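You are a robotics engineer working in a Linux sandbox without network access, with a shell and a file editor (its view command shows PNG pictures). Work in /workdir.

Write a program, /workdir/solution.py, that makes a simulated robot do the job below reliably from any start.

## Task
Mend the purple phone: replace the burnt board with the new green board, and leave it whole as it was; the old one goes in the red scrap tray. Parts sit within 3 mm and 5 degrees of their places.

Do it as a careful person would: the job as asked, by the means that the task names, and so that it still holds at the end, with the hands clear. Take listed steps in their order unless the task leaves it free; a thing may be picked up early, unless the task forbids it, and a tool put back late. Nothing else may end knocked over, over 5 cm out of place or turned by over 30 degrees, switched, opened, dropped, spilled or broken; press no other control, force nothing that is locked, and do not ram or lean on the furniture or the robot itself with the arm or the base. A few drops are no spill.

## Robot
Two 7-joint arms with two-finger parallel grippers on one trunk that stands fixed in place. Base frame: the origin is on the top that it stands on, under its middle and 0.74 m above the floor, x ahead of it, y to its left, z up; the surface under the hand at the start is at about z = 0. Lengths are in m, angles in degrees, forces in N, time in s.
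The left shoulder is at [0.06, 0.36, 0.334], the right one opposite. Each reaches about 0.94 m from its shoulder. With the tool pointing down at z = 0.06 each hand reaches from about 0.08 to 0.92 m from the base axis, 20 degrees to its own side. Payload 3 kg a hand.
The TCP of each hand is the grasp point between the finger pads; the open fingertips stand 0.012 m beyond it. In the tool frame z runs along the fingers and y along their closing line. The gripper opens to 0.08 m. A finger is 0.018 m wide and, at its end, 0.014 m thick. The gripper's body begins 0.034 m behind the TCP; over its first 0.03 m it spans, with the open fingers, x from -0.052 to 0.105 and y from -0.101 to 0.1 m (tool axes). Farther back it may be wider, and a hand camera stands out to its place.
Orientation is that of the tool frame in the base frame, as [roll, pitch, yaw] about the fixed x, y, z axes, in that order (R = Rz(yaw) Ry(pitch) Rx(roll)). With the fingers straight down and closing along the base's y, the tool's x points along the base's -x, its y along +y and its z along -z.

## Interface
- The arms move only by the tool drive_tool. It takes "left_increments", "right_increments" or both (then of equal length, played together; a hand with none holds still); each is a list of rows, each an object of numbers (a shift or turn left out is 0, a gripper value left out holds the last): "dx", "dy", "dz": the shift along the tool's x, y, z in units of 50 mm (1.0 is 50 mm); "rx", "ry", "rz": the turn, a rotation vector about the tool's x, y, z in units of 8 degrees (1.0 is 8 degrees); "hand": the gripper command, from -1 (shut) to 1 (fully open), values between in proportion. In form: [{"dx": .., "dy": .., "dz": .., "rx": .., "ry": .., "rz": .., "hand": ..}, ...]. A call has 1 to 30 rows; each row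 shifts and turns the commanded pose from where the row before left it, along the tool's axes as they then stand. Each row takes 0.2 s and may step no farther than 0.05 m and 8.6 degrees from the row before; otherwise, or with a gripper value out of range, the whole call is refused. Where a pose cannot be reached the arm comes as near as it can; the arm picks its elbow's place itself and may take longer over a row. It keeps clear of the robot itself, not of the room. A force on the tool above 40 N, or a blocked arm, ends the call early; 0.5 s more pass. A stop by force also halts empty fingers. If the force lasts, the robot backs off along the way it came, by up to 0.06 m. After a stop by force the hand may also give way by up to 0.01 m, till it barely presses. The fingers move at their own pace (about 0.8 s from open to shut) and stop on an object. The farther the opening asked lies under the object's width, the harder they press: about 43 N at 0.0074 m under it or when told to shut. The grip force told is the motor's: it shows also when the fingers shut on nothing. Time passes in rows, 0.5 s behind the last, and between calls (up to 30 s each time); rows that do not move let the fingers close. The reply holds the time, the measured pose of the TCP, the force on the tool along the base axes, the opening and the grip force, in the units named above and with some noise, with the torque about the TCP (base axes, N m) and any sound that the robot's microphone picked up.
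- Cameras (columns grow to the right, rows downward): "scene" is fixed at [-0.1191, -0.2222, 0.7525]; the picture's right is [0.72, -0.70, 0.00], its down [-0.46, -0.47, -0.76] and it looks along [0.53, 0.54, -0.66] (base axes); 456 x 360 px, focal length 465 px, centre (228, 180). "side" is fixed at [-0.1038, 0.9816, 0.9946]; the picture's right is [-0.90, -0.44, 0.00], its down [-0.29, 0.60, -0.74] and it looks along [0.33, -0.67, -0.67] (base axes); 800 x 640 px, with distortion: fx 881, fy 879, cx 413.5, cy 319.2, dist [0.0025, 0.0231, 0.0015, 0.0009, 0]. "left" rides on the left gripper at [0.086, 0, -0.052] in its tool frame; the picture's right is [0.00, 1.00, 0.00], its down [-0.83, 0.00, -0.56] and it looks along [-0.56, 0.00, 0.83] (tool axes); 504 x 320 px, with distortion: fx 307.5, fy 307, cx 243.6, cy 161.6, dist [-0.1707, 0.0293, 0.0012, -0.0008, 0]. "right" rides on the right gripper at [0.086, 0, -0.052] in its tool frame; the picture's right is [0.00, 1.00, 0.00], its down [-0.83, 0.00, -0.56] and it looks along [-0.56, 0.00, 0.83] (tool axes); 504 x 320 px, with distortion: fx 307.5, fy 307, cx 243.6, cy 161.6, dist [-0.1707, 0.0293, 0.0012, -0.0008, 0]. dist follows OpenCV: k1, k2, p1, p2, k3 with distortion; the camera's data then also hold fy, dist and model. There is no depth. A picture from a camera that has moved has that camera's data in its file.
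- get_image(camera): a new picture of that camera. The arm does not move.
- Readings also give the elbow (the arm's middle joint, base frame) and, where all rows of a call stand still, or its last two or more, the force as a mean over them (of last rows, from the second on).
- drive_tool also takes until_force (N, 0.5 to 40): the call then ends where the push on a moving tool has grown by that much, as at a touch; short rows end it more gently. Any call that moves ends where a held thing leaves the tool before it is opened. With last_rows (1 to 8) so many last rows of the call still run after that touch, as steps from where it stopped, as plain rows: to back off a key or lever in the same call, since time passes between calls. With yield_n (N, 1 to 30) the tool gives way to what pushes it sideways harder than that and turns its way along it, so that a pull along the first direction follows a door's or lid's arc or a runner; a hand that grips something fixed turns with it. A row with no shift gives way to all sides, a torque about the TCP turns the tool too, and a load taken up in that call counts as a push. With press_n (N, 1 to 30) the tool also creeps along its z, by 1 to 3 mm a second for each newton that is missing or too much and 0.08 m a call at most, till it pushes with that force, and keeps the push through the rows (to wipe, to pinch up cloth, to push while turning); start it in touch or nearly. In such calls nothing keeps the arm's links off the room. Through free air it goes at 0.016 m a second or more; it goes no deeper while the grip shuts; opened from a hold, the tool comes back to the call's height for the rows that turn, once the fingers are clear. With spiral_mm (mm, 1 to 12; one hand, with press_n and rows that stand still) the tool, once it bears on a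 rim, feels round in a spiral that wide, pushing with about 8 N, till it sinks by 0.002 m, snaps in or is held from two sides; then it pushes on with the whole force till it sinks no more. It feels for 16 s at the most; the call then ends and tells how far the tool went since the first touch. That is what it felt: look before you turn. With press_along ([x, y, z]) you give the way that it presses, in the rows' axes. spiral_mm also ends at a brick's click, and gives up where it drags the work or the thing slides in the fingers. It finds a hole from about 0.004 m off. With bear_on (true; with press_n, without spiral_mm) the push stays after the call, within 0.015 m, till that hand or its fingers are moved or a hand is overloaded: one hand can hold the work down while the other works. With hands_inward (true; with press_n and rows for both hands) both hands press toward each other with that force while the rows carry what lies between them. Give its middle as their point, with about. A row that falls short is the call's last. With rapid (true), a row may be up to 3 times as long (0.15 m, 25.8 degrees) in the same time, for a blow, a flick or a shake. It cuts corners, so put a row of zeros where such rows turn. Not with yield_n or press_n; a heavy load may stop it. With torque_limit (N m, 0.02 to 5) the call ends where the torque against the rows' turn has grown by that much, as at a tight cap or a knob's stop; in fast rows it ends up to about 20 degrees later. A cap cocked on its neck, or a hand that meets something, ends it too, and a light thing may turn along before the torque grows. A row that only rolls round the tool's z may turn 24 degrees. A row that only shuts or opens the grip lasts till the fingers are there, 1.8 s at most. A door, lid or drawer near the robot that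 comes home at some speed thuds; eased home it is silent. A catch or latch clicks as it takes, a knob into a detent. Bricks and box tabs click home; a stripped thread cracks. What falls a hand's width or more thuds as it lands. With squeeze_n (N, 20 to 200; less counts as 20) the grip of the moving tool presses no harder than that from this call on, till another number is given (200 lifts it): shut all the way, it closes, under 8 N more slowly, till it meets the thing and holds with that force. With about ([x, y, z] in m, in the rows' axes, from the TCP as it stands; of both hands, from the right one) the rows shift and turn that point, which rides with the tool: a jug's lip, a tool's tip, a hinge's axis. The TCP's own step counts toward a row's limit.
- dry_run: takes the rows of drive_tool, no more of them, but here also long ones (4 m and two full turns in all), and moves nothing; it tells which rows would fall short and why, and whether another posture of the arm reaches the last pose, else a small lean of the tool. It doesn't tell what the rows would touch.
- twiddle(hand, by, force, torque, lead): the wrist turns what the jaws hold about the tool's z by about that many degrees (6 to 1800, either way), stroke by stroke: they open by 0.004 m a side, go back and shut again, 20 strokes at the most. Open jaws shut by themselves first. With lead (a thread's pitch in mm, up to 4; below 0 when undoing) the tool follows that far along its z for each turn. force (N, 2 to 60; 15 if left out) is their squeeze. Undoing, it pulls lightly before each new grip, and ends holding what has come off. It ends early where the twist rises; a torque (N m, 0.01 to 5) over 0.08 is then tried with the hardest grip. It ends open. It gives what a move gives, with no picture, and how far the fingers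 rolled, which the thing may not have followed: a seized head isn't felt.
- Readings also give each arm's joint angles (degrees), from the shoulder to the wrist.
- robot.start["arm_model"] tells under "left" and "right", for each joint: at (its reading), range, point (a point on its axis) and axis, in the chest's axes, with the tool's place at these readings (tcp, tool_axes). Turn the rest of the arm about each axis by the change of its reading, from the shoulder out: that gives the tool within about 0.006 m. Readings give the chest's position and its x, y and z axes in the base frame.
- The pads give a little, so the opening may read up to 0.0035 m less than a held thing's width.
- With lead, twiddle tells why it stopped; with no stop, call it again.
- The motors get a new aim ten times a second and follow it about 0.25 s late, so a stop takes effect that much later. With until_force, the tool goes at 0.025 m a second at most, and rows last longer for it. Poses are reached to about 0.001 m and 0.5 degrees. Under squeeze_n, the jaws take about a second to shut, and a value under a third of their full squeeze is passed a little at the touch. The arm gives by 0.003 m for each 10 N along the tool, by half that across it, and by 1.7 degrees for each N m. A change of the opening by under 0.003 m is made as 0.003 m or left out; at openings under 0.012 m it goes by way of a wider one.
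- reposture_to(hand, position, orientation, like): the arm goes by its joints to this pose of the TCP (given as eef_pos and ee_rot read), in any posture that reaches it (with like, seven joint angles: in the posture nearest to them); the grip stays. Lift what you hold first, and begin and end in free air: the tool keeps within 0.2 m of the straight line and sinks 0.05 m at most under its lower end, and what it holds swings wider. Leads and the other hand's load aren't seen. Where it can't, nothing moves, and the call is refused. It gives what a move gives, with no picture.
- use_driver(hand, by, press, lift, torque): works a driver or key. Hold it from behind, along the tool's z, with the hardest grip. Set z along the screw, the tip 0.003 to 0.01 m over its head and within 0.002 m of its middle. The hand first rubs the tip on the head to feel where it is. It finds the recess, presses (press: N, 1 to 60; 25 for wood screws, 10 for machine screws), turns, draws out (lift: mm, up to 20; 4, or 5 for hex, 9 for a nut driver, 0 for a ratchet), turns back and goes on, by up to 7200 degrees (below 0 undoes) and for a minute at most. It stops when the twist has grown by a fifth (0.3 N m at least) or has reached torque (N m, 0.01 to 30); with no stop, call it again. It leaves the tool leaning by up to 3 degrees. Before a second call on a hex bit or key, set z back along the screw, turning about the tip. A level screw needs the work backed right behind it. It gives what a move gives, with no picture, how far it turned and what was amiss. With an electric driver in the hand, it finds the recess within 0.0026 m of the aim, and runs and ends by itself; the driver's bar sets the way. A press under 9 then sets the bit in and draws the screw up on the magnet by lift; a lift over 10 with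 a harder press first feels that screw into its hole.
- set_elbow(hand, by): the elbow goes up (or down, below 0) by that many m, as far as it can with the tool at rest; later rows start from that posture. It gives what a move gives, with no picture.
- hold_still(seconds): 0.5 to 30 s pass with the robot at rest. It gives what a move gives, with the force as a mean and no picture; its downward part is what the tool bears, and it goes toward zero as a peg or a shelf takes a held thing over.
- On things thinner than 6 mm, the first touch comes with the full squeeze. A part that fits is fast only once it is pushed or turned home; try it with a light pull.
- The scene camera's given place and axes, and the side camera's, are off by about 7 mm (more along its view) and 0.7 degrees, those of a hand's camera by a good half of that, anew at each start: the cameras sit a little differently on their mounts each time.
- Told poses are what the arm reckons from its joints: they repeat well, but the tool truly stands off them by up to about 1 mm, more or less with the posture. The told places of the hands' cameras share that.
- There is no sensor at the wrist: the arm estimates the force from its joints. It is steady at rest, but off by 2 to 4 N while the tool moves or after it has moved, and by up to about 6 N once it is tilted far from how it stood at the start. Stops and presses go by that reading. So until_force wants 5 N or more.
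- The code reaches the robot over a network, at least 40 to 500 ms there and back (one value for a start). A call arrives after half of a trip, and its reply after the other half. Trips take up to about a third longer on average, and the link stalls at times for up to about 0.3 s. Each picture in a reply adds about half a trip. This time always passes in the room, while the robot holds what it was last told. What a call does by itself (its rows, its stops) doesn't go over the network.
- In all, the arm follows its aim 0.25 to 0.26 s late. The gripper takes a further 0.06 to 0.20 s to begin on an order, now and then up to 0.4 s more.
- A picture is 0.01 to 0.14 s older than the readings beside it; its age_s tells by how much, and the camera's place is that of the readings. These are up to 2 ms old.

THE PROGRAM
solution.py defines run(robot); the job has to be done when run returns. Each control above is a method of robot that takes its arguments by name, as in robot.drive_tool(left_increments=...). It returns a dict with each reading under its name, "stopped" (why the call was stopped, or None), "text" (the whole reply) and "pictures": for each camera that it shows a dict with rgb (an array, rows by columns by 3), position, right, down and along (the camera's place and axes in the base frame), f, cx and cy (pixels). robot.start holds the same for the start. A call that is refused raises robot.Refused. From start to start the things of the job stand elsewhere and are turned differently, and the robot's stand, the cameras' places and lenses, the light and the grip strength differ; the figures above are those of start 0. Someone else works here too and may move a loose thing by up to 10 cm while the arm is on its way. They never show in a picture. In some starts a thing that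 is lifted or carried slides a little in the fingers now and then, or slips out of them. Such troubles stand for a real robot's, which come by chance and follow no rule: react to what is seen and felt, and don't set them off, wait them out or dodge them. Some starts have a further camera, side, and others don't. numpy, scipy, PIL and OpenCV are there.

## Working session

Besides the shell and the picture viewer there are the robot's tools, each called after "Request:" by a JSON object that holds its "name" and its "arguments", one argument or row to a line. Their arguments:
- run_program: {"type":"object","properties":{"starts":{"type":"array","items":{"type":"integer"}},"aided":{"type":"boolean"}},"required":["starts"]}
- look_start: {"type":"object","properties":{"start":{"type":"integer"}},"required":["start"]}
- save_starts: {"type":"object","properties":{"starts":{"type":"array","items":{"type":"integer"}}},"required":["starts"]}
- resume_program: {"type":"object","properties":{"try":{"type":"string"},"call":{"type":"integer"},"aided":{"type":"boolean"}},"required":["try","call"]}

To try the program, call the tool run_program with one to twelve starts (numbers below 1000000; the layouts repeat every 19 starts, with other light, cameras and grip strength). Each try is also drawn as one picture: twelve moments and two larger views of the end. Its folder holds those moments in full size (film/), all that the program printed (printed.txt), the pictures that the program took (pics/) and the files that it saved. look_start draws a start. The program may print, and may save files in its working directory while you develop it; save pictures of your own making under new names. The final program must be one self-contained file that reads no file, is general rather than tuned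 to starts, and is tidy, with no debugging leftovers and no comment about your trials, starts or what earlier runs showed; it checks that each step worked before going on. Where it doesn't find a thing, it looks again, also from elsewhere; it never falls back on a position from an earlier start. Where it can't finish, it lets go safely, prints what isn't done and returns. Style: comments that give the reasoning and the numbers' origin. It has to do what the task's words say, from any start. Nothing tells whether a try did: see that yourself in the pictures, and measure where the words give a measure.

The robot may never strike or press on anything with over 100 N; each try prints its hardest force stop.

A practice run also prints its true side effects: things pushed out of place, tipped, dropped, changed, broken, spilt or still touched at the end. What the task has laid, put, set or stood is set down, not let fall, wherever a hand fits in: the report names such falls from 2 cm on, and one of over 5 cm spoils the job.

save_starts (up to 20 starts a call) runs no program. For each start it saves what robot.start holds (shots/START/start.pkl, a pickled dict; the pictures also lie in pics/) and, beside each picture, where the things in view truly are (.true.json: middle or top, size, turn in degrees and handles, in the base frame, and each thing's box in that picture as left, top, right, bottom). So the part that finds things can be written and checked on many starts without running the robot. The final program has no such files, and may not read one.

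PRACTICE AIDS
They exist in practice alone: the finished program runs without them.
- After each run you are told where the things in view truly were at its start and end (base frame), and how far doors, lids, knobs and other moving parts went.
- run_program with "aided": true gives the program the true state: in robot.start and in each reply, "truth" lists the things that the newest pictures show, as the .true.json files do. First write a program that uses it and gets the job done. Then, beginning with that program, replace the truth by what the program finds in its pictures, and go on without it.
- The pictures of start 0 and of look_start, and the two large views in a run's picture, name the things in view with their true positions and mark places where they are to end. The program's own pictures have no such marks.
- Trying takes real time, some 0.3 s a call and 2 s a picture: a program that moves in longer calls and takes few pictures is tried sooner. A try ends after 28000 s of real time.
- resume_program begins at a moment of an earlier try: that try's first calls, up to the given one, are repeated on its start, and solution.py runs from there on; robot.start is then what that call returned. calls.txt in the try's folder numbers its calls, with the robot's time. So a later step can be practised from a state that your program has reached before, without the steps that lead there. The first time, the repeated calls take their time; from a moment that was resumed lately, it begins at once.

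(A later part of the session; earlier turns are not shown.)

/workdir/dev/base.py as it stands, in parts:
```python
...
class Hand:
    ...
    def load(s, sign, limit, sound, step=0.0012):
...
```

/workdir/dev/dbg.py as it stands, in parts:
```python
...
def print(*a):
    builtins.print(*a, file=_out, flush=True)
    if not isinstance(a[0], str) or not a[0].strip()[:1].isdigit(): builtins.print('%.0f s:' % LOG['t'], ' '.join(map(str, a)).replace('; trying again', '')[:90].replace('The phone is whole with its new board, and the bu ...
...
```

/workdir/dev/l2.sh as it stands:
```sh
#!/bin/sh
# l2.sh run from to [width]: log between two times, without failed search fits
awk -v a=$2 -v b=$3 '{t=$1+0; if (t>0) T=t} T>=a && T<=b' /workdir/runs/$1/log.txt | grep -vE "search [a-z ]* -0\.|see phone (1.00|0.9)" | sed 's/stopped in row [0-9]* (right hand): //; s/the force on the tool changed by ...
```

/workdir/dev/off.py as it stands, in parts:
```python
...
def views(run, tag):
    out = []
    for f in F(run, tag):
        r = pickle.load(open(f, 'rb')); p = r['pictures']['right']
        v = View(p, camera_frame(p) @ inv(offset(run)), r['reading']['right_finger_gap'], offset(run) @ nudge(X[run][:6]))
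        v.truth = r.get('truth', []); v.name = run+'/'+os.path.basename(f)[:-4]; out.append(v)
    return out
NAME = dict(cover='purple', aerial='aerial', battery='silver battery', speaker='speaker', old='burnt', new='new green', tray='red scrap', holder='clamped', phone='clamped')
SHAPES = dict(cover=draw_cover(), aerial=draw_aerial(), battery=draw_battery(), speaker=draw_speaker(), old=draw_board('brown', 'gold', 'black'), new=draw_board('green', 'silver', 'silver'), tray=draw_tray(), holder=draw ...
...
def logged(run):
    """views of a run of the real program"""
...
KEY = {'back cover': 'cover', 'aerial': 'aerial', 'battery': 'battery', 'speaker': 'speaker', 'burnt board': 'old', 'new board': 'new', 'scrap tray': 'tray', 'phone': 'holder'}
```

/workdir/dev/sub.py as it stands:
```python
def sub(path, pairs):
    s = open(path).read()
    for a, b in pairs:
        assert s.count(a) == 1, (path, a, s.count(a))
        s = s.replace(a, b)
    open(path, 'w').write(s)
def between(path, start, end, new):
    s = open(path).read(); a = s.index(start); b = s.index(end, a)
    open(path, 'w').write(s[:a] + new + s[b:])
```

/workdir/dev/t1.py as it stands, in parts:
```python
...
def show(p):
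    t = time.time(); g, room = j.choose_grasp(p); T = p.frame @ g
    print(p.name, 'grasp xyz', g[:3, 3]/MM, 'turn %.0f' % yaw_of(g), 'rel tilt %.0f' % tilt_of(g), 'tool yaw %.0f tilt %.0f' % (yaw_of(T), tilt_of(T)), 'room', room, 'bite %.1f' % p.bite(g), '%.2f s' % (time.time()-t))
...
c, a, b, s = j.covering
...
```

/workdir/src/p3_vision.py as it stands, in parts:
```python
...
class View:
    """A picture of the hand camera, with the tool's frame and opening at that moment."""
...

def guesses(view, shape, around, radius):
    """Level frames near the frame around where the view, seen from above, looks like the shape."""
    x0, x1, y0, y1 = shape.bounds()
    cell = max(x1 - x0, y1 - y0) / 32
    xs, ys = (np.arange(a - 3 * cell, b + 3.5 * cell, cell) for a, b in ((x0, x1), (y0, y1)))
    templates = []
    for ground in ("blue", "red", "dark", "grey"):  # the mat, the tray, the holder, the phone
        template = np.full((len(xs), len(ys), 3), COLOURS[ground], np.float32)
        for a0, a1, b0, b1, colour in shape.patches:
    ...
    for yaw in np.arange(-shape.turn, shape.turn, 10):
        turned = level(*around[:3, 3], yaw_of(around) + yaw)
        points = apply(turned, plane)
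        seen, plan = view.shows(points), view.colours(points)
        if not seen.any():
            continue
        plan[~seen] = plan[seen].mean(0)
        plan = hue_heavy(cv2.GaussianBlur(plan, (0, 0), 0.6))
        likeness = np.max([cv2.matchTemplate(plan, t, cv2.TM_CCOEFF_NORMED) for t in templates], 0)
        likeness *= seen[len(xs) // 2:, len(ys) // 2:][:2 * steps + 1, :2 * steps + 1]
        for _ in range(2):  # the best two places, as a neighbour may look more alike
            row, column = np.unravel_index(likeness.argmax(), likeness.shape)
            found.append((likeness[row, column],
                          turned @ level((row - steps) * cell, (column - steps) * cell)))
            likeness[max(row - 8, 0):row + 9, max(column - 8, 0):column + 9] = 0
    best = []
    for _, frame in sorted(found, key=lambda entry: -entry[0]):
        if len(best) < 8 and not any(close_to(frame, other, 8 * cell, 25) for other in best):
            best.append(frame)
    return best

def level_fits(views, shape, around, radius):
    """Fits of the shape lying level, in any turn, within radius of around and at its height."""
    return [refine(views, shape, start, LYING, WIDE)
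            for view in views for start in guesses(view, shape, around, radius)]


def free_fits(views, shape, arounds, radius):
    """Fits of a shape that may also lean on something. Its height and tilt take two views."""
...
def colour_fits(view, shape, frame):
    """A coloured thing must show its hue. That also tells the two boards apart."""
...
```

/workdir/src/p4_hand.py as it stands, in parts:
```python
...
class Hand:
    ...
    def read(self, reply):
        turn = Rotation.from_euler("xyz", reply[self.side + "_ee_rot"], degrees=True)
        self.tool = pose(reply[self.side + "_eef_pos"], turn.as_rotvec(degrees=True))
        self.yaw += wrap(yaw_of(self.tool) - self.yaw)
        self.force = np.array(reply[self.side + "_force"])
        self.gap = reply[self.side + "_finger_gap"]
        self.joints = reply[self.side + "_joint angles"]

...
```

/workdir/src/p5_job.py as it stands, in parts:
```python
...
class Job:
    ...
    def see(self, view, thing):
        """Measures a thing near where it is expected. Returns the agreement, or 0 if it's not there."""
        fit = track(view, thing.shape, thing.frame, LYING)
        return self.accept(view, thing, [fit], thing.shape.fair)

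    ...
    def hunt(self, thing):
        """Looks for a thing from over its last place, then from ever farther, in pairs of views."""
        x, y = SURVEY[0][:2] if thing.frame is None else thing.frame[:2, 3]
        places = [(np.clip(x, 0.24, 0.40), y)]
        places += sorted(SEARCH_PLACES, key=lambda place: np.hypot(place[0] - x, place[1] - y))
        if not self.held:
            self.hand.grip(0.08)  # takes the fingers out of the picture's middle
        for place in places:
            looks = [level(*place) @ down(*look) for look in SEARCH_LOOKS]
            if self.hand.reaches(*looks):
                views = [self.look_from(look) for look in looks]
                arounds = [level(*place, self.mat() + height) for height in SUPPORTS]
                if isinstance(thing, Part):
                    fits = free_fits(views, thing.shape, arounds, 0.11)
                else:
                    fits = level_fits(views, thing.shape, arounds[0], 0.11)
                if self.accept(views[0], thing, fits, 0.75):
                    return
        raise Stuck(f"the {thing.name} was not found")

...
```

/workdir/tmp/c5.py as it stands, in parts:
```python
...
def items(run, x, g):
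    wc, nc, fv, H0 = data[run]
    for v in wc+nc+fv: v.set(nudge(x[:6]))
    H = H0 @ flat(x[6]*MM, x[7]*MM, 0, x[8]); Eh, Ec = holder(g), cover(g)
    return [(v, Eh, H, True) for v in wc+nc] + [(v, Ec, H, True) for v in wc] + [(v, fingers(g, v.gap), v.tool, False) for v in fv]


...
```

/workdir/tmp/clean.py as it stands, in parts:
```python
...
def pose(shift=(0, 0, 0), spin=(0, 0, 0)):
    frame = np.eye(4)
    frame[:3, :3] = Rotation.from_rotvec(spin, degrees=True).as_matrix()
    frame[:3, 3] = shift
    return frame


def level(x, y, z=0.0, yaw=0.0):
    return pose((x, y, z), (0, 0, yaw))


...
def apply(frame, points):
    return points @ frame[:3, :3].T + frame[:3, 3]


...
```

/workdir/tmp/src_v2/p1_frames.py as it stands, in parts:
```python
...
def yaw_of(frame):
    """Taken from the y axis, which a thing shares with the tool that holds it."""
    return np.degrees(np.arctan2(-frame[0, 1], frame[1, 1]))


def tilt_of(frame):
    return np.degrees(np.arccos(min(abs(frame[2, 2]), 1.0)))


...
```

```bash
cd /workdir; cat > tmp/ed.py <<'EOF'
exec(open('/workdir/dev/sub.py').read())
P5='/workdir/src/p5_job.py'
sub(P5,[('''                    fits = free_fits(views, thing.shape, arounds, 0.11)
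''','''                    self.see(views[0], self.holder)  # whatever went wrong may have shifted it
                    fits = free_fits(views, thing.shape, arounds, 0.11)
''')])
EOF
python tmp/ed.py; dev/build.sh dev/drop.py; cat >> dev/t1.py <<'EOF'
for p_ in ((0.25,-0.165),(0.27,-0.13),(0.27,-0.10),(0.30,-0.2)):
    b.frame = level(*p_); show(b)
a.frame = level(0.295,0.019,0.027,17) @ pose(spin=(28,0,0)); show(a)
EOF
python dev/t1.py
```

```text
1328 tmp/clean.py
new board grasp xyz [-0.   0.  13.6] turn -0 rel tilt 0 tool yaw 20 tilt 0 room 0.015 bite 4.5 0.32 s
back cover grasp xyz [ 0.   0.  13.6] turn -0 rel tilt 0 tool yaw -0 tilt 0 room 0.015 bite 9.0 0.14 s
back cover grasp xyz [ 0.   0.  22.6] turn -0 rel tilt 0 tool yaw -0 tilt 0 room 0 bite 0.0 0.17 s
aerial grasp xyz [ 0.  0. 14.] turn -0 rel tilt 0 tool yaw -0 tilt 0 room 0.015 bite 5.9 0.33 s
aerial grasp xyz [ 0.   0.  19.9] turn -0 rel tilt 0 tool yaw -0 tilt 0 room 0 bite 0.0 0.35 s
battery grasp xyz [ 0.   0.  13.3] turn -0 rel tilt 0 tool yaw -0 tilt 0 room 0.015 bite 5.3 0.38 s
battery grasp xyz [ 0.   0.  18.6] turn -0 rel tilt 0 tool yaw -0 tilt 0 room 0 bite 0.0 0.37 s
speaker grasp xyz [-2.5  0.  12.9] turn -0 rel tilt 0 tool yaw -0 tilt 0 room 0.015 bite 4.8 0.34 s
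speaker grasp xyz [ 0.   0.  17.7] turn -0 rel tilt 0 tool yaw -0 tilt 0 room 0 bite 0.0 0.34 s
battery grasp xyz [ 0.3  0.  13.3] turn -90 rel tilt 0 tool yaw -90 tilt 30 room 0.015 bite 5.3 0.37 s
battery grasp xyz [ 0.3 -0.  13.3] turn 90 rel tilt 0 tool yaw 90 tilt 0 room 0.015 bite 5.3 0.38 s
back cover grasp xyz [-0.   0.  18.6] turn -0 rel tilt 0 tool yaw -0 tilt 14 room 0.015 bite 4.0 0.22 s
back cover grasp xyz [-0.   0.  18.9] turn -0 rel tilt 0 tool yaw -0 tilt 18 room 0.007 bite 3.7 0.20 s
back cover grasp xyz [ 0.   0.  22.6] turn -0 rel tilt 0 tool yaw -0 tilt 26 room 0 bite 0.0 0.19 s
burnt board grasp xyz [-0.   2.9 10.1] turn -0 rel tilt 12 tool yaw -0 tilt 4 room 0.015 bite 3.4 0.34 s
burnt board grasp xyz [-1.9 -0.  14.3] turn 90 rel tilt 0 tool yaw 90 tilt 20 room 0.015 bite 3.8 0.34 s
burnt board grasp xyz [-0.   0.  13.6] turn -0 rel tilt 0 tool yaw -0 tilt 0 room 0.015 bite 4.5 0.35 s
battery grasp xyz [ 6.9  0.  15.8] turn -0 rel tilt 25 tool yaw -0 tilt 25 room 0.015 bite 4.6 0.37 s
battery grasp xyz [ 3.8  0.  15.2] turn -0 rel tilt 15 tool yaw -0 tilt 15 room 0.015 bite 4.8 0.37 s
battery grasp xyz [-0.   0.  13.3] turn -0 rel tilt 0 tool yaw -0 tilt 0 room 0.015 bite 5.3 0.36 s
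battery grasp xyz [-1.2  0.  15.2] turn -0 rel tilt 15 tool yaw -0 tilt 15 room 0.015 bite 4.8 0.37 s
aerial grasp xyz [-5.   0.  16.1] turn -0 rel tilt 0 tool yaw 17 tilt 28 room 0.015 bite 3.8 0.38 s
```

Request:
{"name": "run_program", "arguments": {
  "starts": [131,137,138,139,140,141],
  "aided": true
}}

```text
start 131: the program crashed; ended at 438 s after 333 calls; force stops 0; side effects: ph board is still touched; picture: runs/029_start131/film.png
truly, at the start (base frame, m): new green board middle [0.292, 0.204, 0.016], turned -79.0 degrees; purple back cover middle [0.325, 0.05, 0.035], turned -90.0 degrees; scrap top [0.38, 0.205, 0.004], turned -90.0 degrees; leaflet middle [0.552, 0.034, 0.133], turned -93.0 degrees; red scrap tray middle [0.38, 0.205, 0.01], turned -90.0 degrees; port board rest middle [0.29, 0.203, 0.007], turned -79.0 degrees; clamped phone middle [0.329, 0.05, 0.019], turned -90.0 degrees
truly, at the end (base frame, m): new green board middle [0.315, 0.25, 0.053], turned -75.0 degrees; silver battery pack middle [0.39, -0.071, 0.003], turned -90.0 degrees; purple back cover middle [0.384, -0.164, 0.005], turned -90.0 degrees; burnt board middle [0.381, 0.205, 0.007], turned -90.0 degrees; scrap top [0.38, 0.205, 0.004], turned -90.0 degrees; port board rest middle [0.29, 0.203, 0.007], turned -79.0 degrees; red scrap tray middle [0.38, 0.205, 0.01], turned -90.0 degrees; clamped phone middle [0.328, 0.049, 0.019], turned -90.0 degrees; leaflet middle [0.56, 0.035, 0.133], turned -91.0 degrees
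51 s: back cover: dropped [([18, -74, 15], 0.0, 21)]
110 s: aerial: dropped [([-42, -60, 13], -49.0, 22)]
169 s: battery: dropped [([40, -75, 11], -4.0, 23)]
228 s: speaker: dropped [([-47, -58, 17], 5.0, 0)]
305 s: burnt board: dropped [([-15, 75, 10], 25.0, 22)]
384 s: new board: dropped [([-39, 58, 17], 3.0, 0)]
427 s: new board: the arm fell short
429 s: new board: the arm fell short
431 s: new board: the arm fell short
432 s: new board: the arm fell short
434 s: new board: the arm fell short
436 s: new board: the arm fell short
436 s: Stopped: the new board could not be handled. Not done: put in the new board; put in the sp
Traceback (most recent call last):
  File "solution.py", line 1410, in run
    try: _run(robot)
         ~~~~^^^^^^^
  File "solution.py", line 1328, in run
    job.leave()
    ~~~~~~~~~^^
  File "solution.py", line 1312, in leave
    self.lay_aside(self.held)
    ~~~~~~~~~~~~~~^^^^^^^^^^^
  File "solution.py", line 1395, in wrapped
    r = f(self, *a)
  File "solution.py", line 1162, in lay_aside
    self.carry(spot)
    ~~~~~~~~~~^^^^^^
  File "solution.py", line 1438, in carry
    return _carry(self, frame)
  File "solution.py", line 1111, in carry
    self.hand.travel(self.raised(goal, CARRY), step=0.02)
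    ~~~~~~~~~~~~~~~~^^^^^^^^^^^^^^^^^^^^^^^^^^^^^^^^^^^^^
  File "solution.py", line 686, in travel
    self.move(place, step)
    ~~~~~~~~~^^^^^^^^^^^^^
  File "solution.py", line 671, in move
    raise Trouble("the arm fell short")
<run_path>.Trouble: the arm fell short

start 137: the program ran to its end; ended at 447 s after 286 calls; force stops 0; side effects: none; picture: runs/029_start137/film.png
truly, at the start (base frame, m): new green board middle [0.312, 0.246, 0.016], turned -60.0 degrees; purple back cover middle [0.325, 0.05, 0.035], turned -90.0 degrees; scrap top [0.165, 0.187, 0.004], turned 65.0 degrees; leaflet middle [0.561, 0.028, 0.133], turned -88.0 degrees; port board rest middle [0.31, 0.244, 0.007], turned -60.0 degrees; clamped phone middle [0.329, 0.05, 0.019], turned -90.0 degrees
truly, at the end (base frame, m): new green board middle [0.312, 0.246, 0.016], turned -60.0 degrees; white speaker bar middle [0.271, -0.069, 0.002], turned -90.0 degrees; silver battery pack middle [0.391, -0.075, 0.003], turned -90.0 degrees; black aerial cover middle [0.316, -0.074, 0.004], turned -90.0 degrees; purple back cover middle [0.385, -0.165, 0.005], turned -90.0 degrees; burnt board middle [0.199, 0.099, 0.003], turned -106.0 degrees; scrap top [0.165, 0.187, 0.004], turned 65.0 degrees; leaflet middle [0.561, 0.028, 0.133], turned -88.0 degrees; clamped phone middle [0.329, 0.049, 0.019], turned -90.0 degrees; green battery cell middle [0.362, -0.355, 0.013], turned -90.0 degrees; green battery cell middle [0.324, -0.355, 0.013], turned -90.0 degrees; green battery cell middle [0.286, -0.355, 0.013], turned -90.0 degrees; white cell rest middle [0.305, -0.355, 0.003], turned -90.0 degrees; green battery cell middle [0.248, -0.355, 0.013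], turned -90.0 degrees; orange bank lid middle [0.415, -0.52, 0.007], turned -90.0 degrees; red scrap tray middle [0.165, 0.187, 0.01], turned 65.0 degrees
58 s: back cover: dropped [([8, -71, 16], 0.0, 23)]
123 s: aerial: dropped [([-17, -91, 4], -6.0, 0)]
187 s: battery: dropped [([7, -21, 37], 0.0, 3)]
247 s: speaker: dropped [([-54, -105, 2], 12.0, 0)]
330 s: burnt board: dropped [([-126, 50, 3], -16.0, 180)]
435 s: Stopped: the burnt board was not found. Not done: put the burnt board in the scrap tray; p

start 138: the program ran to its end; ended at 662 s after 473 calls; force stops 0; side effects: none; picture: runs/029_start138/film.png
truly, at the start (base frame, m): new green board middle [0.271, 0.258, 0.016], turned -74.0 degrees; purple back cover middle [0.325, 0.05, 0.035], turned -90.0 degrees; scrap top [0.38, 0.205, 0.004], turned -90.0 degrees; leaflet middle [0.595, 0.101, 0.133], turned -82.0 degrees; red scrap tray middle [0.38, 0.205, 0.01], turned -90.0 degrees; port board rest middle [0.269, 0.257, 0.007], turned -74.0 degrees
truly, at the end (base frame, m): new green board middle [0.28, 0.049, 0.034], turned -90.0 degrees; white speaker bar middle [0.254, 0.004, 0.017], turned -46.0 degrees; silver battery pack middle [0.39, -0.073, 0.003], turned -90.0 degrees; black aerial cover middle [0.316, -0.071, 0.004], turned -70.0 degrees; purple back cover middle [0.384, -0.164, 0.005], turned -90.0 degrees; burnt board middle [0.379, 0.205, 0.007], turned -90.0 degrees; scrap top [0.38, 0.205, 0.004], turned -90.0 degrees; port board rest middle [0.269, 0.257, 0.007], turned -74.0 degrees; red scrap tray middle [0.38, 0.205, 0.01], turned -90.0 degrees; clamped phone middle [0.328, 0.049, 0.019], turned -90.0 degrees; leaflet middle [0.595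, 0.101, 0.133], turned -82.0 degrees
53 s: back cover: dropped [([11, -72, 16], 0.0, 23)]
140 s: aerial: dropped [([-17, -100, 4], 2.0, 0)]
206 s: battery: dropped [([-3, -7, 36], 0.0, 1)]
269 s: speaker: dropped [([-49, -58, 17], 0.0, 0)]
346 s: burnt board: dropped [([1, 79, 11], 2.0, 21)]
430 s: new board: dropped [([-52, 141, 3], 11.0, 0)]
492 s: new board: it has to be gripped anew
560 s: speaker: dropped [([-71, -45, 17], 44.0, 180)]
653 s: Stopped: the speaker was not found. Not done: put in the speaker; put in the battery; put

start 139: the program ran to its end; ended at 938 s after 669 calls; force stops 0; side effects: none; picture: runs/029_start139/film.png
truly, at the start (base frame, m): new green board middle [0.292, 0.257, 0.016], turned -103.0 degrees; purple back cover middle [0.325, 0.05, 0.035], turned -90.0 degrees; scrap top [0.38, 0.205, 0.004], turned -90.0 degrees; leaflet middle [0.581, 0.138, 0.133], turned -86.0 degrees; red scrap tray middle [0.38, 0.205, 0.01], turned -90.0 degrees; port board rest middle [0.29, 0.257, 0.007], turned -103.0 degrees
truly, at the end (base frame, m): new green board middle [0.28, 0.049, 0.034], turned -90.0 degrees; white speaker bar middle [0.281, 0.049, 0.035], turned -89.0 degrees; silver battery pack middle [0.319, 0.049, 0.035], turned -90.0 degrees; black aerial cover middle [0.286, 0.017, 0.03], turned -81.0 degrees; purple back cover middle [0.385, -0.165, 0.005], turned -90.0 degrees; burnt board middle [0.384, 0.206, 0.007], turned -89.0 degrees; scrap top [0.381, 0.203, 0.004], turned -89.0 degrees; port board rest middle [0.29, 0.257, 0.007], turned -103.0 degrees; red scrap tray middle [0.381, 0.203, 0.01], turned -89.0 degrees; clamped phone middle [0.328, 0.049, 0.019], turned -90.0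 degrees; leaflet middle [0.581, 0.138, 0.133], turned -86.0 degrees
55 s: back cover: dropped [([-1, -26, 35], -4.0, 17)]
112 s: aerial: dropped [([-33, -61, 12], -7.0, 18)]
171 s: battery: dropped [([4, -17, 37], 0.0, 3)]
223 s: speaker: dropped [([-41, -2, 35], 1.0, 8)]
276 s: burnt board: dropped [([6, 89, 3], 0.0, 0)]
312 s: burnt board: it left the fingers
352 s: burnt board: the fingers did not get round it
452 s: new board: dropped [([-34, 75, 12], 2.0, 23)]
496 s: new board: it has to be gripped anew
555 s: speaker: the fingers did not get round it
586 s: speaker: dropped [([-95, -90, 2], -1.0, 0)]
626 s: speaker: it has to be gripped anew
706 s: battery: dropped [([7, -38, 29], -2.0, 31)]
744 s: battery: the fingers did not get round it
811 s: aerial: dropped [([-38, -32, 30], 9.0, 26)]
927 s: Stopped: the aerial was not found. Not done: put in the aerial; put in the back cover.

start 140: the program ran to its end; ended at 511 s after 288 calls; force stops 1, the hardest at 40 N; side effects: none; picture: runs/029_start140/film.png
truly, at the start (base frame, m): new green board middle [0.231, 0.19, 0.016], turned -52.0 degrees; purple back cover middle [0.325, 0.05, 0.035], turned -90.0 degrees; scrap top [0.38, 0.205, 0.004], turned -90.0 degrees; leaflet middle [0.571, -0.005, 0.133], turned -84.0 degrees; clamped phone middle [0.329, 0.05, 0.019], turned -90.0 degrees; red scrap tray middle [0.38, 0.205, 0.01], turned -90.0 degrees; green battery cell middle [0.362, -0.355, 0.013], turned -90.0 degrees; port board rest middle [0.229, 0.188, 0.007], turned -52.0 degrees; green battery cell middle [0.324, -0.355, 0.013], turned -90.0 degrees
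truly, at the end (base frame, m): new green board middle [0.231, 0.19, 0.016], turned -52.0 degrees; white speaker bar middle [0.283, -0.023, 0.014], turned -108.0 degrees; silver battery pack middle [0.39, -0.069, 0.003], turned -89.0 degrees; black aerial cover middle [0.315, -0.069, 0.004], turned -90.0 degrees; purple back cover middle [0.384, -0.164, 0.005], turned -90.0 degrees; burnt board middle [0.281, 0.049, 0.034], turned -90.0 degrees; scrap top [0.38, 0.205, 0.004], turned -90.0 degrees; port board rest middle [0.229, 0.188, 0.007], turned -52.0 degrees; red scrap tray middle [0.38, 0.205, 0.01], turned -90.0 degrees; clamped phone middle [0.329, 0.049, 0.019], turned -90.0 degrees
63 s: back cover: dropped [([29, -102, 5], -7.0, 0)]
97 s: LIMIT ['approach', 'drag']
97 s: back cover: stopped in row 10 (right hand): the force on the tool passed its limit at 40 N
165 s: aerial: dropped [([-40, -67, 12], -26.0, 17)]
236 s: battery: dropped [([6, -19, 37], 0.0, 3)]
302 s: speaker: dropped [([-42, -72, 15], -18.0, 97)]
500 s: Stopped: the speaker was not found. Not done: take off the speaker; put the burnt board in

start 141: the program ran to its end; ended at 535 s after 330 calls; force stops 1, the hardest at 40 N; side effects: none; picture: runs/029_start141/film.png
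truly, at the start (base frame, m): new green board middle [0.248, 0.197, 0.016], turned -56.0 degrees; purple back cover middle [0.325, 0.05, 0.035], turned -90.0 degrees; scrap top [0.38, 0.205, 0.004], turned -90.0 degrees; leaflet middle [0.583, -0.022, 0.133], turned -84.0 degrees; red scrap tray middle [0.38, 0.205, 0.01], turned -90.0 degrees; clamped phone middle [0.329, 0.05, 0.019], turned -90.0 degrees; port board rest middle [0.247, 0.196, 0.007], turned -56.0 degrees; green battery cell middle [0.362, -0.355, 0.013], turned -90.0 degrees; green battery cell middle [0.324, -0.355, 0.013], turned -90.0 degrees
truly, at the end (base frame, m): new green board middle [0.248, 0.197, 0.016], turned -56.0 degrees; white speaker bar middle [0.27, -0.071, 0.002], turned -70.0 degrees; silver battery pack middle [0.391, -0.071, 0.003], turned -90.0 degrees; black aerial cover middle [0.316, -0.071, 0.004], turned -70.0 degrees; purple back cover middle [0.385, -0.167, 0.005], turned -90.0 degrees; burnt board middle [0.328, 0.147, 0.013], turned -73.0 degrees; scrap top [0.38, 0.205, 0.004], turned -90.0 degrees; leaflet middle [0.583, -0.022, 0.133], turned -84.0 degrees; clamped phone middle [0.328, 0.049, 0.019], turned -90.0 degrees; green battery cell middle [0.362, -0.355, 0.013], turned -90.0 degrees; green battery cell middle [0.324, -0.355, 0.013], turned -90.0 degrees; green battery cell middle [0.286, -0.355, 0.013], turned -90.0 degrees; white cell rest middle [0.305, -0.355, 0.003], turned -90.0 degrees; green battery cell middle [0.248, -0.355, 0.013], turned -90.0 degrees; red scrap tray middle [0.38, 0.205, 0.01], turned -90.0 degrees; port board rest middle [0.247, 0.196, 0.007], turned -56.0 degrees
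50 s: back cover: dropped [([18, -31, 33], 20.0, 25)]
107 s: aerial: dropped [([-22, -92, 4], 1.0, 0)]
177 s: battery: dropped [([42, -81, 11], -1.0, 21)]
236 s: speaker: dropped [([-51, -90, 2], 5.0, 0)]
314 s: burnt board: dropped [([3, 99, 14], 33.0, 50)]
394 s: LIMIT ['approach', 'drag']
524 s: Stopped: the burnt board was not found. Not done: put the burnt board in the scrap tray; p
```

```bash
cd /workdir; dev/l2.sh 029_start131 384 432 175; python - <<'EOF'
import pickle,numpy as np
exec(open('/workdir/src/p1_frames.py').read())
np.set_printoptions(precision=0,suppress=True,linewidth=200)
Q=pickle.load(open('/workdir/runs/029_start131/q.pkl','rb'))
for b in Q:
    if 408<b[0]<431: print('%.0f'%b[0],b[1],b[2][-2:],b[3][:3,3]*1000,'yaw %.0f tilt %.0f'%(yaw_of(b[3]),tilt_of(b[3])),np.array(b[4]))
V=pickle.load(open('/workdir/runs/029_start131/views.pkl','rb')); last=None
for v in V:
    for t in v['truth']:
        if t['name']=='leaflet' and (t['centre'],t['yaw'])!=last: last=(t['centre'],t['yaw']); print(v['n'],v['who'],last,v['tool'][:3,3]*1000,'%.0f %.0f'%(yaw_of(v['tool']),tilt_of(v['tool'])))
EOF
```

```text
 384.3 DROP new board [([-39, 58, 17], 3.0, 0)]
new board: dropped [([-39, 58, 17], 3.0, 0)]; trying again
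 392.6 HUNT new board
 398.8 #62 hunt search new board 0.89 [279.6 107.5 14.4 yaw 3.2 tilt 0.0] T ([0.286, 0.107, 0.018], 3.0, 0)
 398.8 TAKE new board
 398.8 grasp [-1.9 0. 14.3] turn -90 rel tilt 0 tool [277.7 107.4 28.7 yaw -86.8 tilt 0.0] room 0.015 bite 3.8
 414.7 #64 see new board 0.83 [280.6 106.3 14.4 yaw 3.0 tilt 0.0] T ([0.286, 0.107, 0.018], 3.0, 0)
 414.7 grasp [-1.9 0. 14.4] turn -90 rel tilt 0 tool [278.8 106.2 28.8 yaw -87.0 tilt 0.0] room 0.015 bite 3.7
 420.4 #65 see new board 0.87 [280.5 106.0 14.4 yaw 3.4 tilt 0.0] T ([0.286, 0.107, 0.018], 3.0, 0)
 423.2 #66 take see new board 0.90 [284.9 106.1 44.9 yaw 2.2 tilt 0.2] T ([0.29, 0.107, 0.048], 2.0, 1)
 423.2 gap 6.7 hold [ -4.9 -0.1 1. -0. 0.1 -89.4] F [-0.8 1.9 1.8]
 423.2 INSERT new board
 423.2 LAY_ASIDE new board
new board: the arm fell short; trying again
 427.6 INSERT new board
 427.6 LAY_ASIDE new board
new board: the arm fell short; trying again
 429.2 INSERT new board
 429.2 LAY_ASIDE new board
new board: the arm fell short; trying again
 430.9 INSERT new board
 430.9 LAY_ASIDE new board
new board: the arm fell short; trying again
410 drive_tool ['take', 'approach'] [266. 102. 110.] yaw 0 tilt 10 [ 87.  18. -22. 132.  26.  38.  44.]
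414 drive_tool ['take', 'approach'] [278. 108. 110.] yaw -87 tilt 0 [128.  35. -60. 131.  49.  41. 119.]
415 drive_tool ['take', 'approach'] [278. 107.  64.] yaw -87 tilt 0 [121.  39. -52. 129.  55.  37. 115.]
417 drive_tool ['take', 'approach'] [278. 106.  41.] yaw -87 tilt 0 [119.  42. -49. 128.  58.  36. 113.]
419 drive_tool ['take', 'approach'] [279. 106.  34.] yaw -87 tilt 0 [118.  43. -48. 128.  59.  36. 112.]
420 drive_tool ['take', 'approach'] [279. 106.  29.] yaw -87 tilt 0 [117.  43. -47. 127.  60.  36. 112.]
422 drive_tool ['take'] [279. 106.  29.] yaw -87 tilt 0 [117.  43. -47. 128.  60.  35. 112.]
423 drive_tool ['take'] [279. 106.  59.] yaw -87 tilt 0 [120.  40. -51. 129.  55.  37. 115.]
426 drive_tool ['carry', 'carry'] [304. 244.  59.] yaw -75 tilt 0 [104.  50. -40. 100.  44.  46. 117.]
427 drive_tool ['carry', 'carry'] [304. 244.  60.] yaw -75 tilt 0 [104.  50. -40. 100.  44.  46. 117.]
428 drive_tool ['rise', 'rise'] [304. 245.  65.] yaw -75 tilt 0 [103.  49. -39. 101.  42.  46. 118.]
428 drive_tool ['carry', 'carry'] [305. 247.  65.] yaw -75 tilt 0 [103.  49. -39. 100.  42.  46. 118.]
429 drive_tool ['carry', 'carry'] [305. 247.  65.] yaw -75 tilt 0 [103.  49. -39. 100.  42.  46. 118.]
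430 drive_tool ['carry', 'carry'] [305. 247.  65.] yaw -75 tilt 0 [103.  49. -39. 100.  42.  46. 118.]
431 drive_tool ['carry', 'carry'] [305. 247.  65.] yaw -75 tilt 0 [103.  49. -39. 100.  42.  46. 118.]
1 ['get_ready'] ([0.552, 0.034, 0.133], -93.0) [350. 120. 321.] 0 35
38 ['lay_aside', 'set_down'] ([0.56, 0.035, 0.133], -91.0) [390. -72.  66.] 90 1
```

```bash
cd /workdir; dev/l2.sh 029_start140 63 125 175; echo; dev/l2.sh 029_start141 314 420 175; echo;  dev/l2.sh 029_start139 276 400 165
```

```text
 63.2 DROP back cover [([29, -102, 5], -7.0, 0)]
back cover: dropped [([29, -102, 5], -7.0, 0)]; trying again
 66.5 HUNT back cover
 73.0 #11 hunt see phone 0.69 [333.7 51.3 -0.1 yaw -0.0 tilt 0.0] T ([0.329, 0.05, 0.019], 0.0, 0)
 73.0 #11 hunt search back cover 0.91 [355.0 -52.2 -0.0 yaw -7.2 tilt 0.0] T ([0.355, -0.052, 0.005], -7.0, 0)
 73.0 TAKE back cover
 73.0 grasp [ 0. 0. 22.6] turn -0 rel tilt 0 tool [355.0 -52.2 22.6 yaw -7.2 tilt 0.0] room 0 bite 0.0
 84.8 #13 see back cover 0.99 [354.6 -52.1 -0.1 yaw -7.2 tilt 0.0] T ([0.355, -0.052, 0.005], -7.0, 0)
 84.8 grasp [ 0. 0. 22.6] turn -0 rel tilt 0 tool [354.6 -52.1 22.5 yaw -7.2 tilt 0.0] room 0 bite 0.0
 84.8 DRAG back cover 
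 93.9 stop: touch [354.9 -51.8 21.9 yaw -7.4 tilt 0.2] F [-0.2 0.3 0.7] gap 0.0
LIMIT ['approach', 'drag']
 96.7 stop: the force on the tool passed its limit at 40 N (the readin [354.9 -61.0 22.6 yaw -7.5 tilt 0.1] F [ 0.8 2. -0.2] gap 0.0
back cover: the force on the tool passed its limit at 40 N (the readings are from after the stop); the commanded pose is now the measured one; trying again
 99.8 HUNT back cover
 107.0 #14 hunt see phone 0.89 [324.6 50.8 -0.2 yaw -0.0 tilt 0.0] T ([0.329, 0.05, 0.019], 0.0, 0)
 107.0 #14 hunt search back cover 0.87 [355.3 -60.0 -0.1 yaw -7.3 tilt 0.0] T ([0.355, -0.06, 0.005], -7.0, 0)
 107.0 TAKE back cover
 119.0 #16 see back cover 0.99 [355.7 -60.2 -0.1 yaw -7.3 tilt 0.0] T ([0.355, -0.06, 0.005], -7.0, 0)

 314.5 DROP burnt board [([3, 99, 14], 33.0, 50)]
burnt board: dropped [([3, 99, 14], 33.0, 50)]; trying again
 316.5 HUNT burnt board
 321.6 #51 hunt see phone 0.86 [324.0 49.0 -0.6 yaw 0.1 tilt 0.0] T ([0.328, 0.049, 0.019], 0.0, 0)
 333.7 #53 hunt see phone -0.33 [330.0 48.2 -0.6 yaw 0.0 tilt 0.0] d T ([0.328, 0.049, 0.019], 0.0, 0)
 345.0 #55 hunt see phone 0.84 [323.7 49.0 -0.6 yaw 0.1 tilt 0.0] T ([0.328, 0.049, 0.019], 0.0, 0)
 358.6 #57 hunt see phone 0.71 [326.7 49.0 -0.4 yaw 0.1 tilt 0.0] T ([0.328, 0.049, 0.019], 0.0, 0)
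 371.4 #59 hunt search burnt board 0.76 [325.3 147.6 5.1 yaw 34.1 tilt 44.1] T ([0.327, 0.148, 0.013], 33.0, 50)
 371.4 TAKE burnt board
 371.4 grasp [ 0. 0. 18.1] turn -0 rel tilt 0 tool [315.0 140.4 18.1 yaw 34.1 tilt 44.1] room 0 bite 0.0
 386.3 #61 see burnt board 0.69 [326.1 148.0 6.0 yaw 33.5 tilt 44.1] T ([0.327, 0.148, 0.013], 33.0, 50)
 386.3 grasp [ 0. 0. 18.1] turn -0 rel tilt 0 tool [315.8 140.7 19.0 yaw 33.5 tilt 44.1] room 0 bite 0.0
 386.3 DRAG burnt board 
LIMIT ['approach', 'drag']
 393.7 stop: the force on the tool passed its limit at 40 N (the reading [315.3 139.6 31.1 yaw 33.6 tilt 43.7] F [-2.8 -0.4 0.4] gap 0.0
 395.3 stop: touch [314.8 139.9 30.5 yaw 33.6 tilt 43.4] F [-2.2 1.1 0.8] gap 0.0
 403.9 HUNT burnt board
 410.6 #62 /hunt see phone 0.86 [324.6 49.2 -0.2 yaw -0.3 tilt 0.0] T ([0.328, 0.049, 0.019], 0.0, 0)

 276.4 DROP burnt board [([6, 89, 3], 0.0, 0)]
burnt board: dropped [([6, 89, 3], 0.0, 0)]; trying again
 278.5 HUNT burnt board
 283.6 #51 hunt search burnt board 0.95 [321.7 137.4 -0.1 yaw 0.3 tilt 0.0] T ([0.33, 0.138, 0.003], 0.0, 0)
 283.6 TAKE burnt board
 283.6 grasp [-1.9 0. 14.4] turn -90 rel tilt 0 tool [319.9 137.4 14.3 yaw -89.7 tilt 0.0] room 0.015 bite 3.7
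 299.4 #53 see burnt board 0.79 [323.4 136.9 -0.1 yaw 0.1 tilt 0.0] T ([0.33, 0.138, 0.003], 0.0, 0)
 299.4 grasp [-1.9 0. 14.4] turn -90 rel tilt 0 tool [321.5 136.9 14.2 yaw -89.9 tilt 0.0] room 0.015 bite 3.7
 307.2 #54 see burnt board 0.87 [323.4 136.3 -0.2 yaw 0.5 tilt 0.0] T ([0.33, 0.138, 0.003], 0.0, 0)
 310.3 #55 take see burnt board 0.85 [327.3 135.3 43.4 yaw 0.0 tilt 0.1] T ([0.333, 0.137, 0.047], 0.0, 0)
 310.3 gap 6.7 hold [ -4.8 -0.2 1.2 0. 0.1 -90.2] F [-0.7 0.6 -0.3]
 310.3 SCRAP burnt board
 312.1 stop: the held thing left the tool; the commanded pose is now the [320.2 58.6 58.7 yaw -90.2 tilt 0.3] F [-1.3 1.4 0. ] gap 0.0
burnt board: it left the fingers; trying again
 323.9 HUNT burnt board
 330.8 #56 hunt search burnt board 0.85 [323.9 102.8 15.0 yaw -10.5 tilt 0.6] T ([0.331, 0.102, 0.018], -11.0, 0)
 330.8 TAKE burnt board
 330.8 grasp [-1.9 -0. 14.4] turn 90 rel tilt 0 tool [322.2 103.0 29.4 yaw 79.5 tilt 0.6] room 0.015 bite 3.7
 345.6 #58 see burnt board 0.67 [323.8 101.6 14.9 yaw -10.2 tilt 0.6] T ([0.331, 0.102, 0.018], -11.0, 0)
 345.6 grasp [-1.9 -0. 14.4] turn 90 rel tilt 0 tool [322.0 101.8 29.3 yaw 79.8 tilt 0.6] room 0.015 bite 3.7
 352.5 #59 see burnt board -0.41 [323.8 101.0 14.9 yaw -10.8 tilt 0.6] d T ([0.331, 0.102, 0.018], -11.0, 0)
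burnt board: the fingers did not get round it; trying again
 355.3 HUNT burnt board
 362.5 #60 hunt search burnt board 0.88 [323.7 102.8 15.3 yaw -10.4 tilt 0.6] T ([0.331, 0.102, 0.018], -11.0, 0)
 362.5 TAKE burnt board
 362.5 grasp [-1.9 0. 14.4] turn -90 rel tilt 0 tool [321.9 103.0 29.7 yaw -100.4 tilt 0.6] room 0.015 bite 3.7
 388.2 #62 see burnt board 0.77 [325.5 102.5 15.2 yaw -10.8 tilt 0.6] T ([0.331, 0.102, 0.018], -11.0, 0)
 388.2 grasp [-1.9 0. 14.4] turn -90 rel tilt 0 tool [323.7 102.7 29.6 yaw -100.8 tilt 0.6] room 0.015 bite 3.7
 395.1 #63 see burnt board 0.60 [325.7 102.0 15.2 yaw -10.5 tilt 0.6] T ([0.331, 0.102, 0.018], -11.0, 0)
 397.9 #64 take see burnt board -0.36 [330.0 100.8 43.4 yaw -11.2 tilt 0.1] d T ([0.335, 0.101, 0.044], -11.0, 20)
 397.9 gap 6.7 hold [ -1.9 0. 0.8 0. 0. -90. ] F [-0.9 0.7 -0.2]
 397.9 SCRAP burnt board
```

```bash
cd /workdir; cat > dev/f3.py <<'EOF'
# builds the set of view pairs that show a fallen part
exec(open('/workdir/dev/off.py').read())
out=[]
for run in sorted(glob.glob('/workdir/runs/0[23]*_start*')):
    run=os.path.basename(run)
    if run<'026' or not os.path.exists('/workdir/runs/%s/views.pkl'%run): continue
    V=logged(run); count={}
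    for n,v in V.items():
        if v.rec['who'][-1:]==['hunt'] and v.rec['fits'] and n+1 in V:
            k=KEY[v.rec['fits'][-1][0]]
            if k in('holder','tray'): continue
            t=[t for t in V[n+1].truth+v.truth if NAME[k] in t['name']]
            if not t: continue
            t=t[0]; place=v.tool[:3,3]-(0.025,-0.035,0)
            d=np.array(t['centre'])-place; key=(k,tuple(t['centre']))
            if abs(d[0])<0.07 and abs(d[1])<0.08 and count.get(key,0)<2:
                count[key]=count.get(key,0)+1
                out.append(dict(run=run,n=n,k=k,t=t,place=place[:2],views=[(dict(w.rec['lens'],rgb=w.rgb.astype(np.uint8)),w.tool,w.gap,w.mount) for w in (v,V[n+1])]))
pickle.dump(out,open('/workdir/tmp/falls.pkl','wb')); print(len(out))
EOF
cat > dev/f4.py <<'EOF'
exec(open('/workdir/dev/off.py').read())
if len(sys.argv)>3: exec(open(sys.argv[3]).read())
C=[c for c in pickle.load(open('/workdir/tmp/falls.pkl','rb')) if sys.argv[2]=='all' or c['k'] in sys.argv[2]]
def centre(k,f): return apply(f,np.array([0.007 if k in('old','new') else 0,0,SHAPES[k].blocks[0][4]/2]))
T=time.time()
for c in C[int(sys.argv[1])::2]:
    views=[View(*w) for w in c['views']]; k=c['k']; t=c['t']; tc=np.array(t['centre'])
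    fits=free_fits(views,SHAPES[k],[level(*c['place'],h) for h in (0,0.0135,0.034)],0.11)
    fits=[f for f in fits if colour_fits(views[0],SHAPES[k],f[0]) and f[0][0,3]<0.45]
    good=[f for f in fits if norm(centre(k,f[0])-tc)<0.004 and abs(tilt_of(f[0])-t['tilt'])<6]
    bad=[f for f in fits if not(norm(centre(k,f[0])-tc)<0.004 and abs(tilt_of(f[0])-t['tilt'])<6)]
    g=max([f[1] for f in good]+[0]); b=max([f[1] for f in bad]+[0])
    print('%s %-7s #%-3d tilt %3d good %.2f bad %.2f %s'%(c['run'][:3]+c['run'][9:],k,c['n'],t['tilt'],g,b,'' if g>=0.75 and g>b else '<<<'))
print('time each',(time.time()-T)/len(C)*2)
EOF
cat > dev/f4.sh <<'EOF'
#!/bin/sh
export OMP_NUM_THREADS=1; cd /workdir; python dev/f4.py 0 $1 $2 > tmp/o0 & python dev/f4.py 1 $1 $2 > tmp/o1; wait; cat tmp/o0 tmp/o1 | sort -k2,2 -k1,1
EOF
chmod +x dev/f4.sh; python dev/f3.py; dev/f4.sh all
```

```text
88
026130 aerial  #34  tilt  17 good 0.91 bad 0.69 
026131 aerial  #27  tilt  28 good 0.00 bad 0.52 <<<
026131 aerial  #29  tilt  28 good 0.00 bad 0.56 <<<
026132 aerial  #112 tilt   0 good 0.99 bad 0.51 
026132 aerial  #120 tilt   0 good 0.96 bad 0.61 
026132 aerial  #23  tilt   0 good 0.98 bad 0.50 
026134 aerial  #27  tilt  17 good 0.95 bad 0.62 
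029131 aerial  #22  tilt  22 good 0.93 bad 0.51 
029137 aerial  #21  tilt   0 good 0.97 bad 0.45 
029138 aerial  #24  tilt   0 good 0.99 bad 0.96 
029139 aerial  #128 tilt  26 good 0.00 bad 0.44 <<<
029139 aerial  #130 tilt  26 good 0.00 bad 0.53 <<<
029139 aerial  #21  tilt  18 good 0.95 bad 0.57 
029140 aerial  #24  tilt  17 good 0.96 bad 0.69 
029141 aerial  #21  tilt   0 good 0.97 bad 0.52 
026130 battery #45  tilt  26 good 0.97 bad 0.51 
026132 battery #100 tilt   0 good 0.93 bad 0.80 
026132 battery #34  tilt  27 good 0.97 bad 0.82 
026134 battery #38  tilt  26 good 0.97 bad 0.81 
028135 battery #22  tilt   0 good 1.00 bad 0.38 
029131 battery #32  tilt  23 good 0.97 bad 0.55 
029137 battery #31  tilt   3 good 0.91 bad 0.79 
029138 battery #34  tilt   1 good 0.74 bad 0.78 <<<
029138 battery #36  tilt   1 good 0.92 bad 0.69 
029139 battery #111 tilt  31 good 0.71 bad 0.69 <<<
029139 battery #113 tilt  31 good 0.79 bad 0.60 
029139 battery #31  tilt   3 good 0.88 bad 0.81 
029140 battery #34  tilt   3 good 0.96 bad 0.80 
029141 battery #31  tilt  21 good 0.93 bad 0.48 
026130 cover   #18  tilt  15 good 0.87 bad 0.58 
026130 cover   #22  tilt  15 good 0.87 bad 0.74 
026131 cover   #12  tilt  20 good 0.86 bad 0.70 
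026131 cover   #16  tilt  18 good 0.87 bad 0.67 
026132 cover   #12  tilt  19 good 0.95 bad 0.46 
026132 cover   #132 tilt   0 good 0.78 bad 0.44 
026134 cover   #12  tilt  24 good 0.92 bad 0.45 
026134 cover   #16  tilt  20 good 0.87 bad 0.63 
029131 cover   #11  tilt  21 good 0.89 bad 0.65 
029137 cover   #11  tilt  23 good 0.96 bad 0.49 
029138 cover   #11  tilt  23 good 0.96 bad 0.60 
029138 cover   #14  tilt  20 good 0.96 bad 0.65 
029139 cover   #11  tilt  17 good 0.92 bad 0.44 
029140 cover   #11  tilt   0 good 0.91 bad 0.72 
029140 cover   #14  tilt   0 good 0.87 bad 0.50 
029141 cover   #11  tilt  25 good 0.93 bad 0.55 
time each 7.275864958763123
time each 7.316741900010542
026130 new     #102 tilt 180 good 0.00 bad 0.51 <<<
026130 new     #104 tilt 180 good 0.00 bad 0.50 <<<
026132 new     #68  tilt   5 good 0.90 bad 0.40 
026132 new     #76  tilt   0 good 0.94 bad 0.47 
028135 new     #45  tilt   0 good 0.91 bad 0.54 
029131 new     #62  tilt   0 good 0.87 bad 0.56 
029138 new     #67  tilt   0 good 0.92 bad 0.56 
029138 new     #75  tilt   0 good 0.94 bad 0.53 
029139 new     #70  tilt  23 good 0.88 bad 0.50 
029139 new     #77  tilt   0 good 0.95 bad 0.45 
026130 old     #69  tilt   0 good 0.92 bad 0.44 
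026130 old     #74  tilt   0 good 0.84 bad 0.63 
026130 old     #86  tilt  31 good 0.77 bad 0.56 
026130 old     #91  tilt  31 good 0.82 bad 0.66 
026132 old     #57  tilt   7 good 0.90 bad 0.69 
026134 old     #60  tilt   0 good 0.87 bad 0.62 
029131 old     #52  tilt  22 good 0.86 bad 0.50 
029137 old     #54  tilt 180 good 0.00 bad 0.48 <<<
029138 old     #57  tilt  21 good 0.78 bad 0.41 
029139 old     #51  tilt   0 good 0.95 bad 0.53 
029139 old     #56  tilt   0 good 0.87 bad 0.44 
029139 old     #60  tilt   0 good 0.89 bad 0.51 
029141 old     #51  tilt  50 good 0.71 bad 0.60 <<<
029141 old     #53  tilt  50 good 0.00 bad 0.20 <<<
029141 old     #62  tilt  48 good 0.74 bad 0.59 <<<
029141 old     #64  tilt  48 good 0.68 bad 0.59 <<<
026130 speaker #58  tilt   0 good 0.90 bad 0.87 
026132 speaker #45  tilt   0 good 1.00 bad 0.97 
026132 speaker #88  tilt  26 good 0.91 bad 0.70 
026134 speaker #49  tilt   0 good 0.95 bad 0.94 
029131 speaker #42  tilt   0 good 1.00 bad 0.97 
029137 speaker #41  tilt   0 good 0.90 bad 0.92 <<<
029138 speaker #46  tilt   0 good 1.00 bad 0.97 
029138 speaker #86  tilt 180 good 0.00 bad 0.56 <<<
029138 speaker #88  tilt 180 good 0.00 bad 0.61 <<<
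029139 speaker #41  tilt   8 good 0.97 bad 0.84 
029139 speaker #87  tilt   0 good 0.97 bad 0.92 
029139 speaker #92  tilt   0 good 0.90 bad 0.87 
029139 speaker #99  tilt   0 good 0.94 bad 0.92 
029140 speaker #44  tilt  97 good 0.00 bad 0.75 <<<
029140 speaker #46  tilt  97 good 0.00 bad 0.66 <<<
029140 speaker #63  tilt  97 good 0.00 bad 0.66 <<<
029141 speaker #41  tilt   0 good 0.94 bad 0.93 
```

```bash
cd /workdir; ls tmp/falls.pkl; sed -n '/^def guesses/,/^def level_fits/p' src/p3_vision.py
cat > tmp/v1.py <<'EOF'
# variant: an extra template of the inside alone
src=open('/workdir/src/p3_vision.py').read()
a=src.index('def guesses'); b=src.index('def level_fits'); g=src[a:b]
g=g.replace('''        likeness = np.max([cv2.matchTemplate(plan, t, cv2.TM_CCOEFF_NORMED) for t in templates], 0)
''','''        likeness = np.max([cv2.matchTemplate(plan, t, cv2.TM_CCOEFF_NORMED) for t in templates], 0)
        if INNER:
            likeness = cv2.matchTemplate(plan[4:-4, 4:-4], templates[0][4:-4, 4:-4], cv2.TM_CCOEFF_NORMED)
''')
exec(g); _g=guesses
def guesses(*a):
    global INNER
    INNER=False; r=_g(*a); INNER=True
    return r+_g(*a)
EOF
dev/f4.sh aerial tmp/v1.py
```

```text
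tmp/falls.pkl
def guesses(view, shape, around, radius):
    """Level frames near the frame around where the view, seen from above, looks like the shape."""
    x0, x1, y0, y1 = shape.bounds()
    cell = max(x1 - x0, y1 - y0) / 32
    xs, ys = (np.arange(a - 3 * cell, b + 3.5 * cell, cell) for a, b in ((x0, x1), (y0, y1)))
    templates = []
    for ground in ("blue", "red", "dark", "grey"):  # the mat, the tray, the holder, the phone
        template = np.full((len(xs), len(ys), 3), COLOURS[ground], np.float32)
        for a0, a1, b0, b1, colour in shape.patches:
            share = np.outer(np.clip(np.minimum(xs - a0, a1 - xs) / cell + 0.5, 0, 1),
                             np.clip(np.minimum(ys - b0, b1 - ys) / cell + 0.5, 0, 1))
            template += share[..., None] * (colour - template)
        if COLOURS[ground] != shape.patches[0][4]:  # red on red would match anything
            templates.append(hue_heavy(cv2.GaussianBlur(template, (0, 0), 0.6)))

    steps = int(radius / cell)
    wide_x, wide_y = (axis[0] + cell * np.arange(-steps, len(axis) + steps) for axis in (xs, ys))
    plane = np.stack(np.broadcast_arrays(wide_x[:, None], wide_y, shape.top), -1)
    found = []
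    for yaw in np.arange(-shape.turn, shape.turn, 10):
        turned = level(*around[:3, 3], yaw_of(around) + yaw)
        points = apply(turned, plane)
        seen, plan = view.shows(points), view.colours(points)
        if not seen.any():
            continue
        plan[~seen] = plan[seen].mean(0)
        plan = hue_heavy(cv2.GaussianBlur(plan, (0, 0), 0.6))
        likeness = np.max([cv2.matchTemplate(plan, t, cv2.TM_CCOEFF_NORMED) for t in templates], 0)
        likeness *= seen[len(xs) // 2:, len(ys) // 2:][:2 * steps + 1, :2 * steps + 1]
        for _ in range(2):  # the best two places, as a neighbour may look more alike
            row, column = np.unravel_index(likeness.argmax(), likeness.shape)
            found.append((likeness[row, column],
                          turned @ level((row - steps) * cell, (column - steps) * cell)))
            likeness[max(row - 8, 0):row + 9, max(column - 8, 0):column + 9] = 0
    best = []
    for _, frame in sorted(found, key=lambda entry: -entry[0]):
        if len(best) < 8 and not any(close_to(frame, other, 8 * cell, 25) for other in best):
            best.append(frame)
    return best


def level_fits(views, shape, around, radius):
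026130 aerial  #34  tilt  17 good 0.91 bad 0.64 
026131 aerial  #27  tilt  28 good 0.90 bad 0.51 
026131 aerial  #29  tilt  28 good 0.96 bad 0.69 
026132 aerial  #112 tilt   0 good 0.99 bad 0.41 
026132 aerial  #120 tilt   0 good 0.96 bad 0.39 
026132 aerial  #23  tilt   0 good 0.98 bad 0.38 
026134 aerial  #27  tilt  17 good 0.95 bad 0.62 
029131 aerial  #22  tilt  22 good 0.93 bad 0.65 
029137 aerial  #21  tilt   0 good 0.97 bad 0.39 
029138 aerial  #24  tilt   0 good 0.99 bad 0.96 
029139 aerial  #128 tilt  26 good 0.88 bad 0.44 
029139 aerial  #130 tilt  26 good 0.90 bad 0.50 
029139 aerial  #21  tilt  18 good 0.95 bad 0.68 
029140 aerial  #24  tilt  17 good 0.96 bad 0.61 
029141 aerial  #21  tilt   0 good 0.97 bad 0.52 
time each 16.940324529012045
time each 18.844196192423503
```

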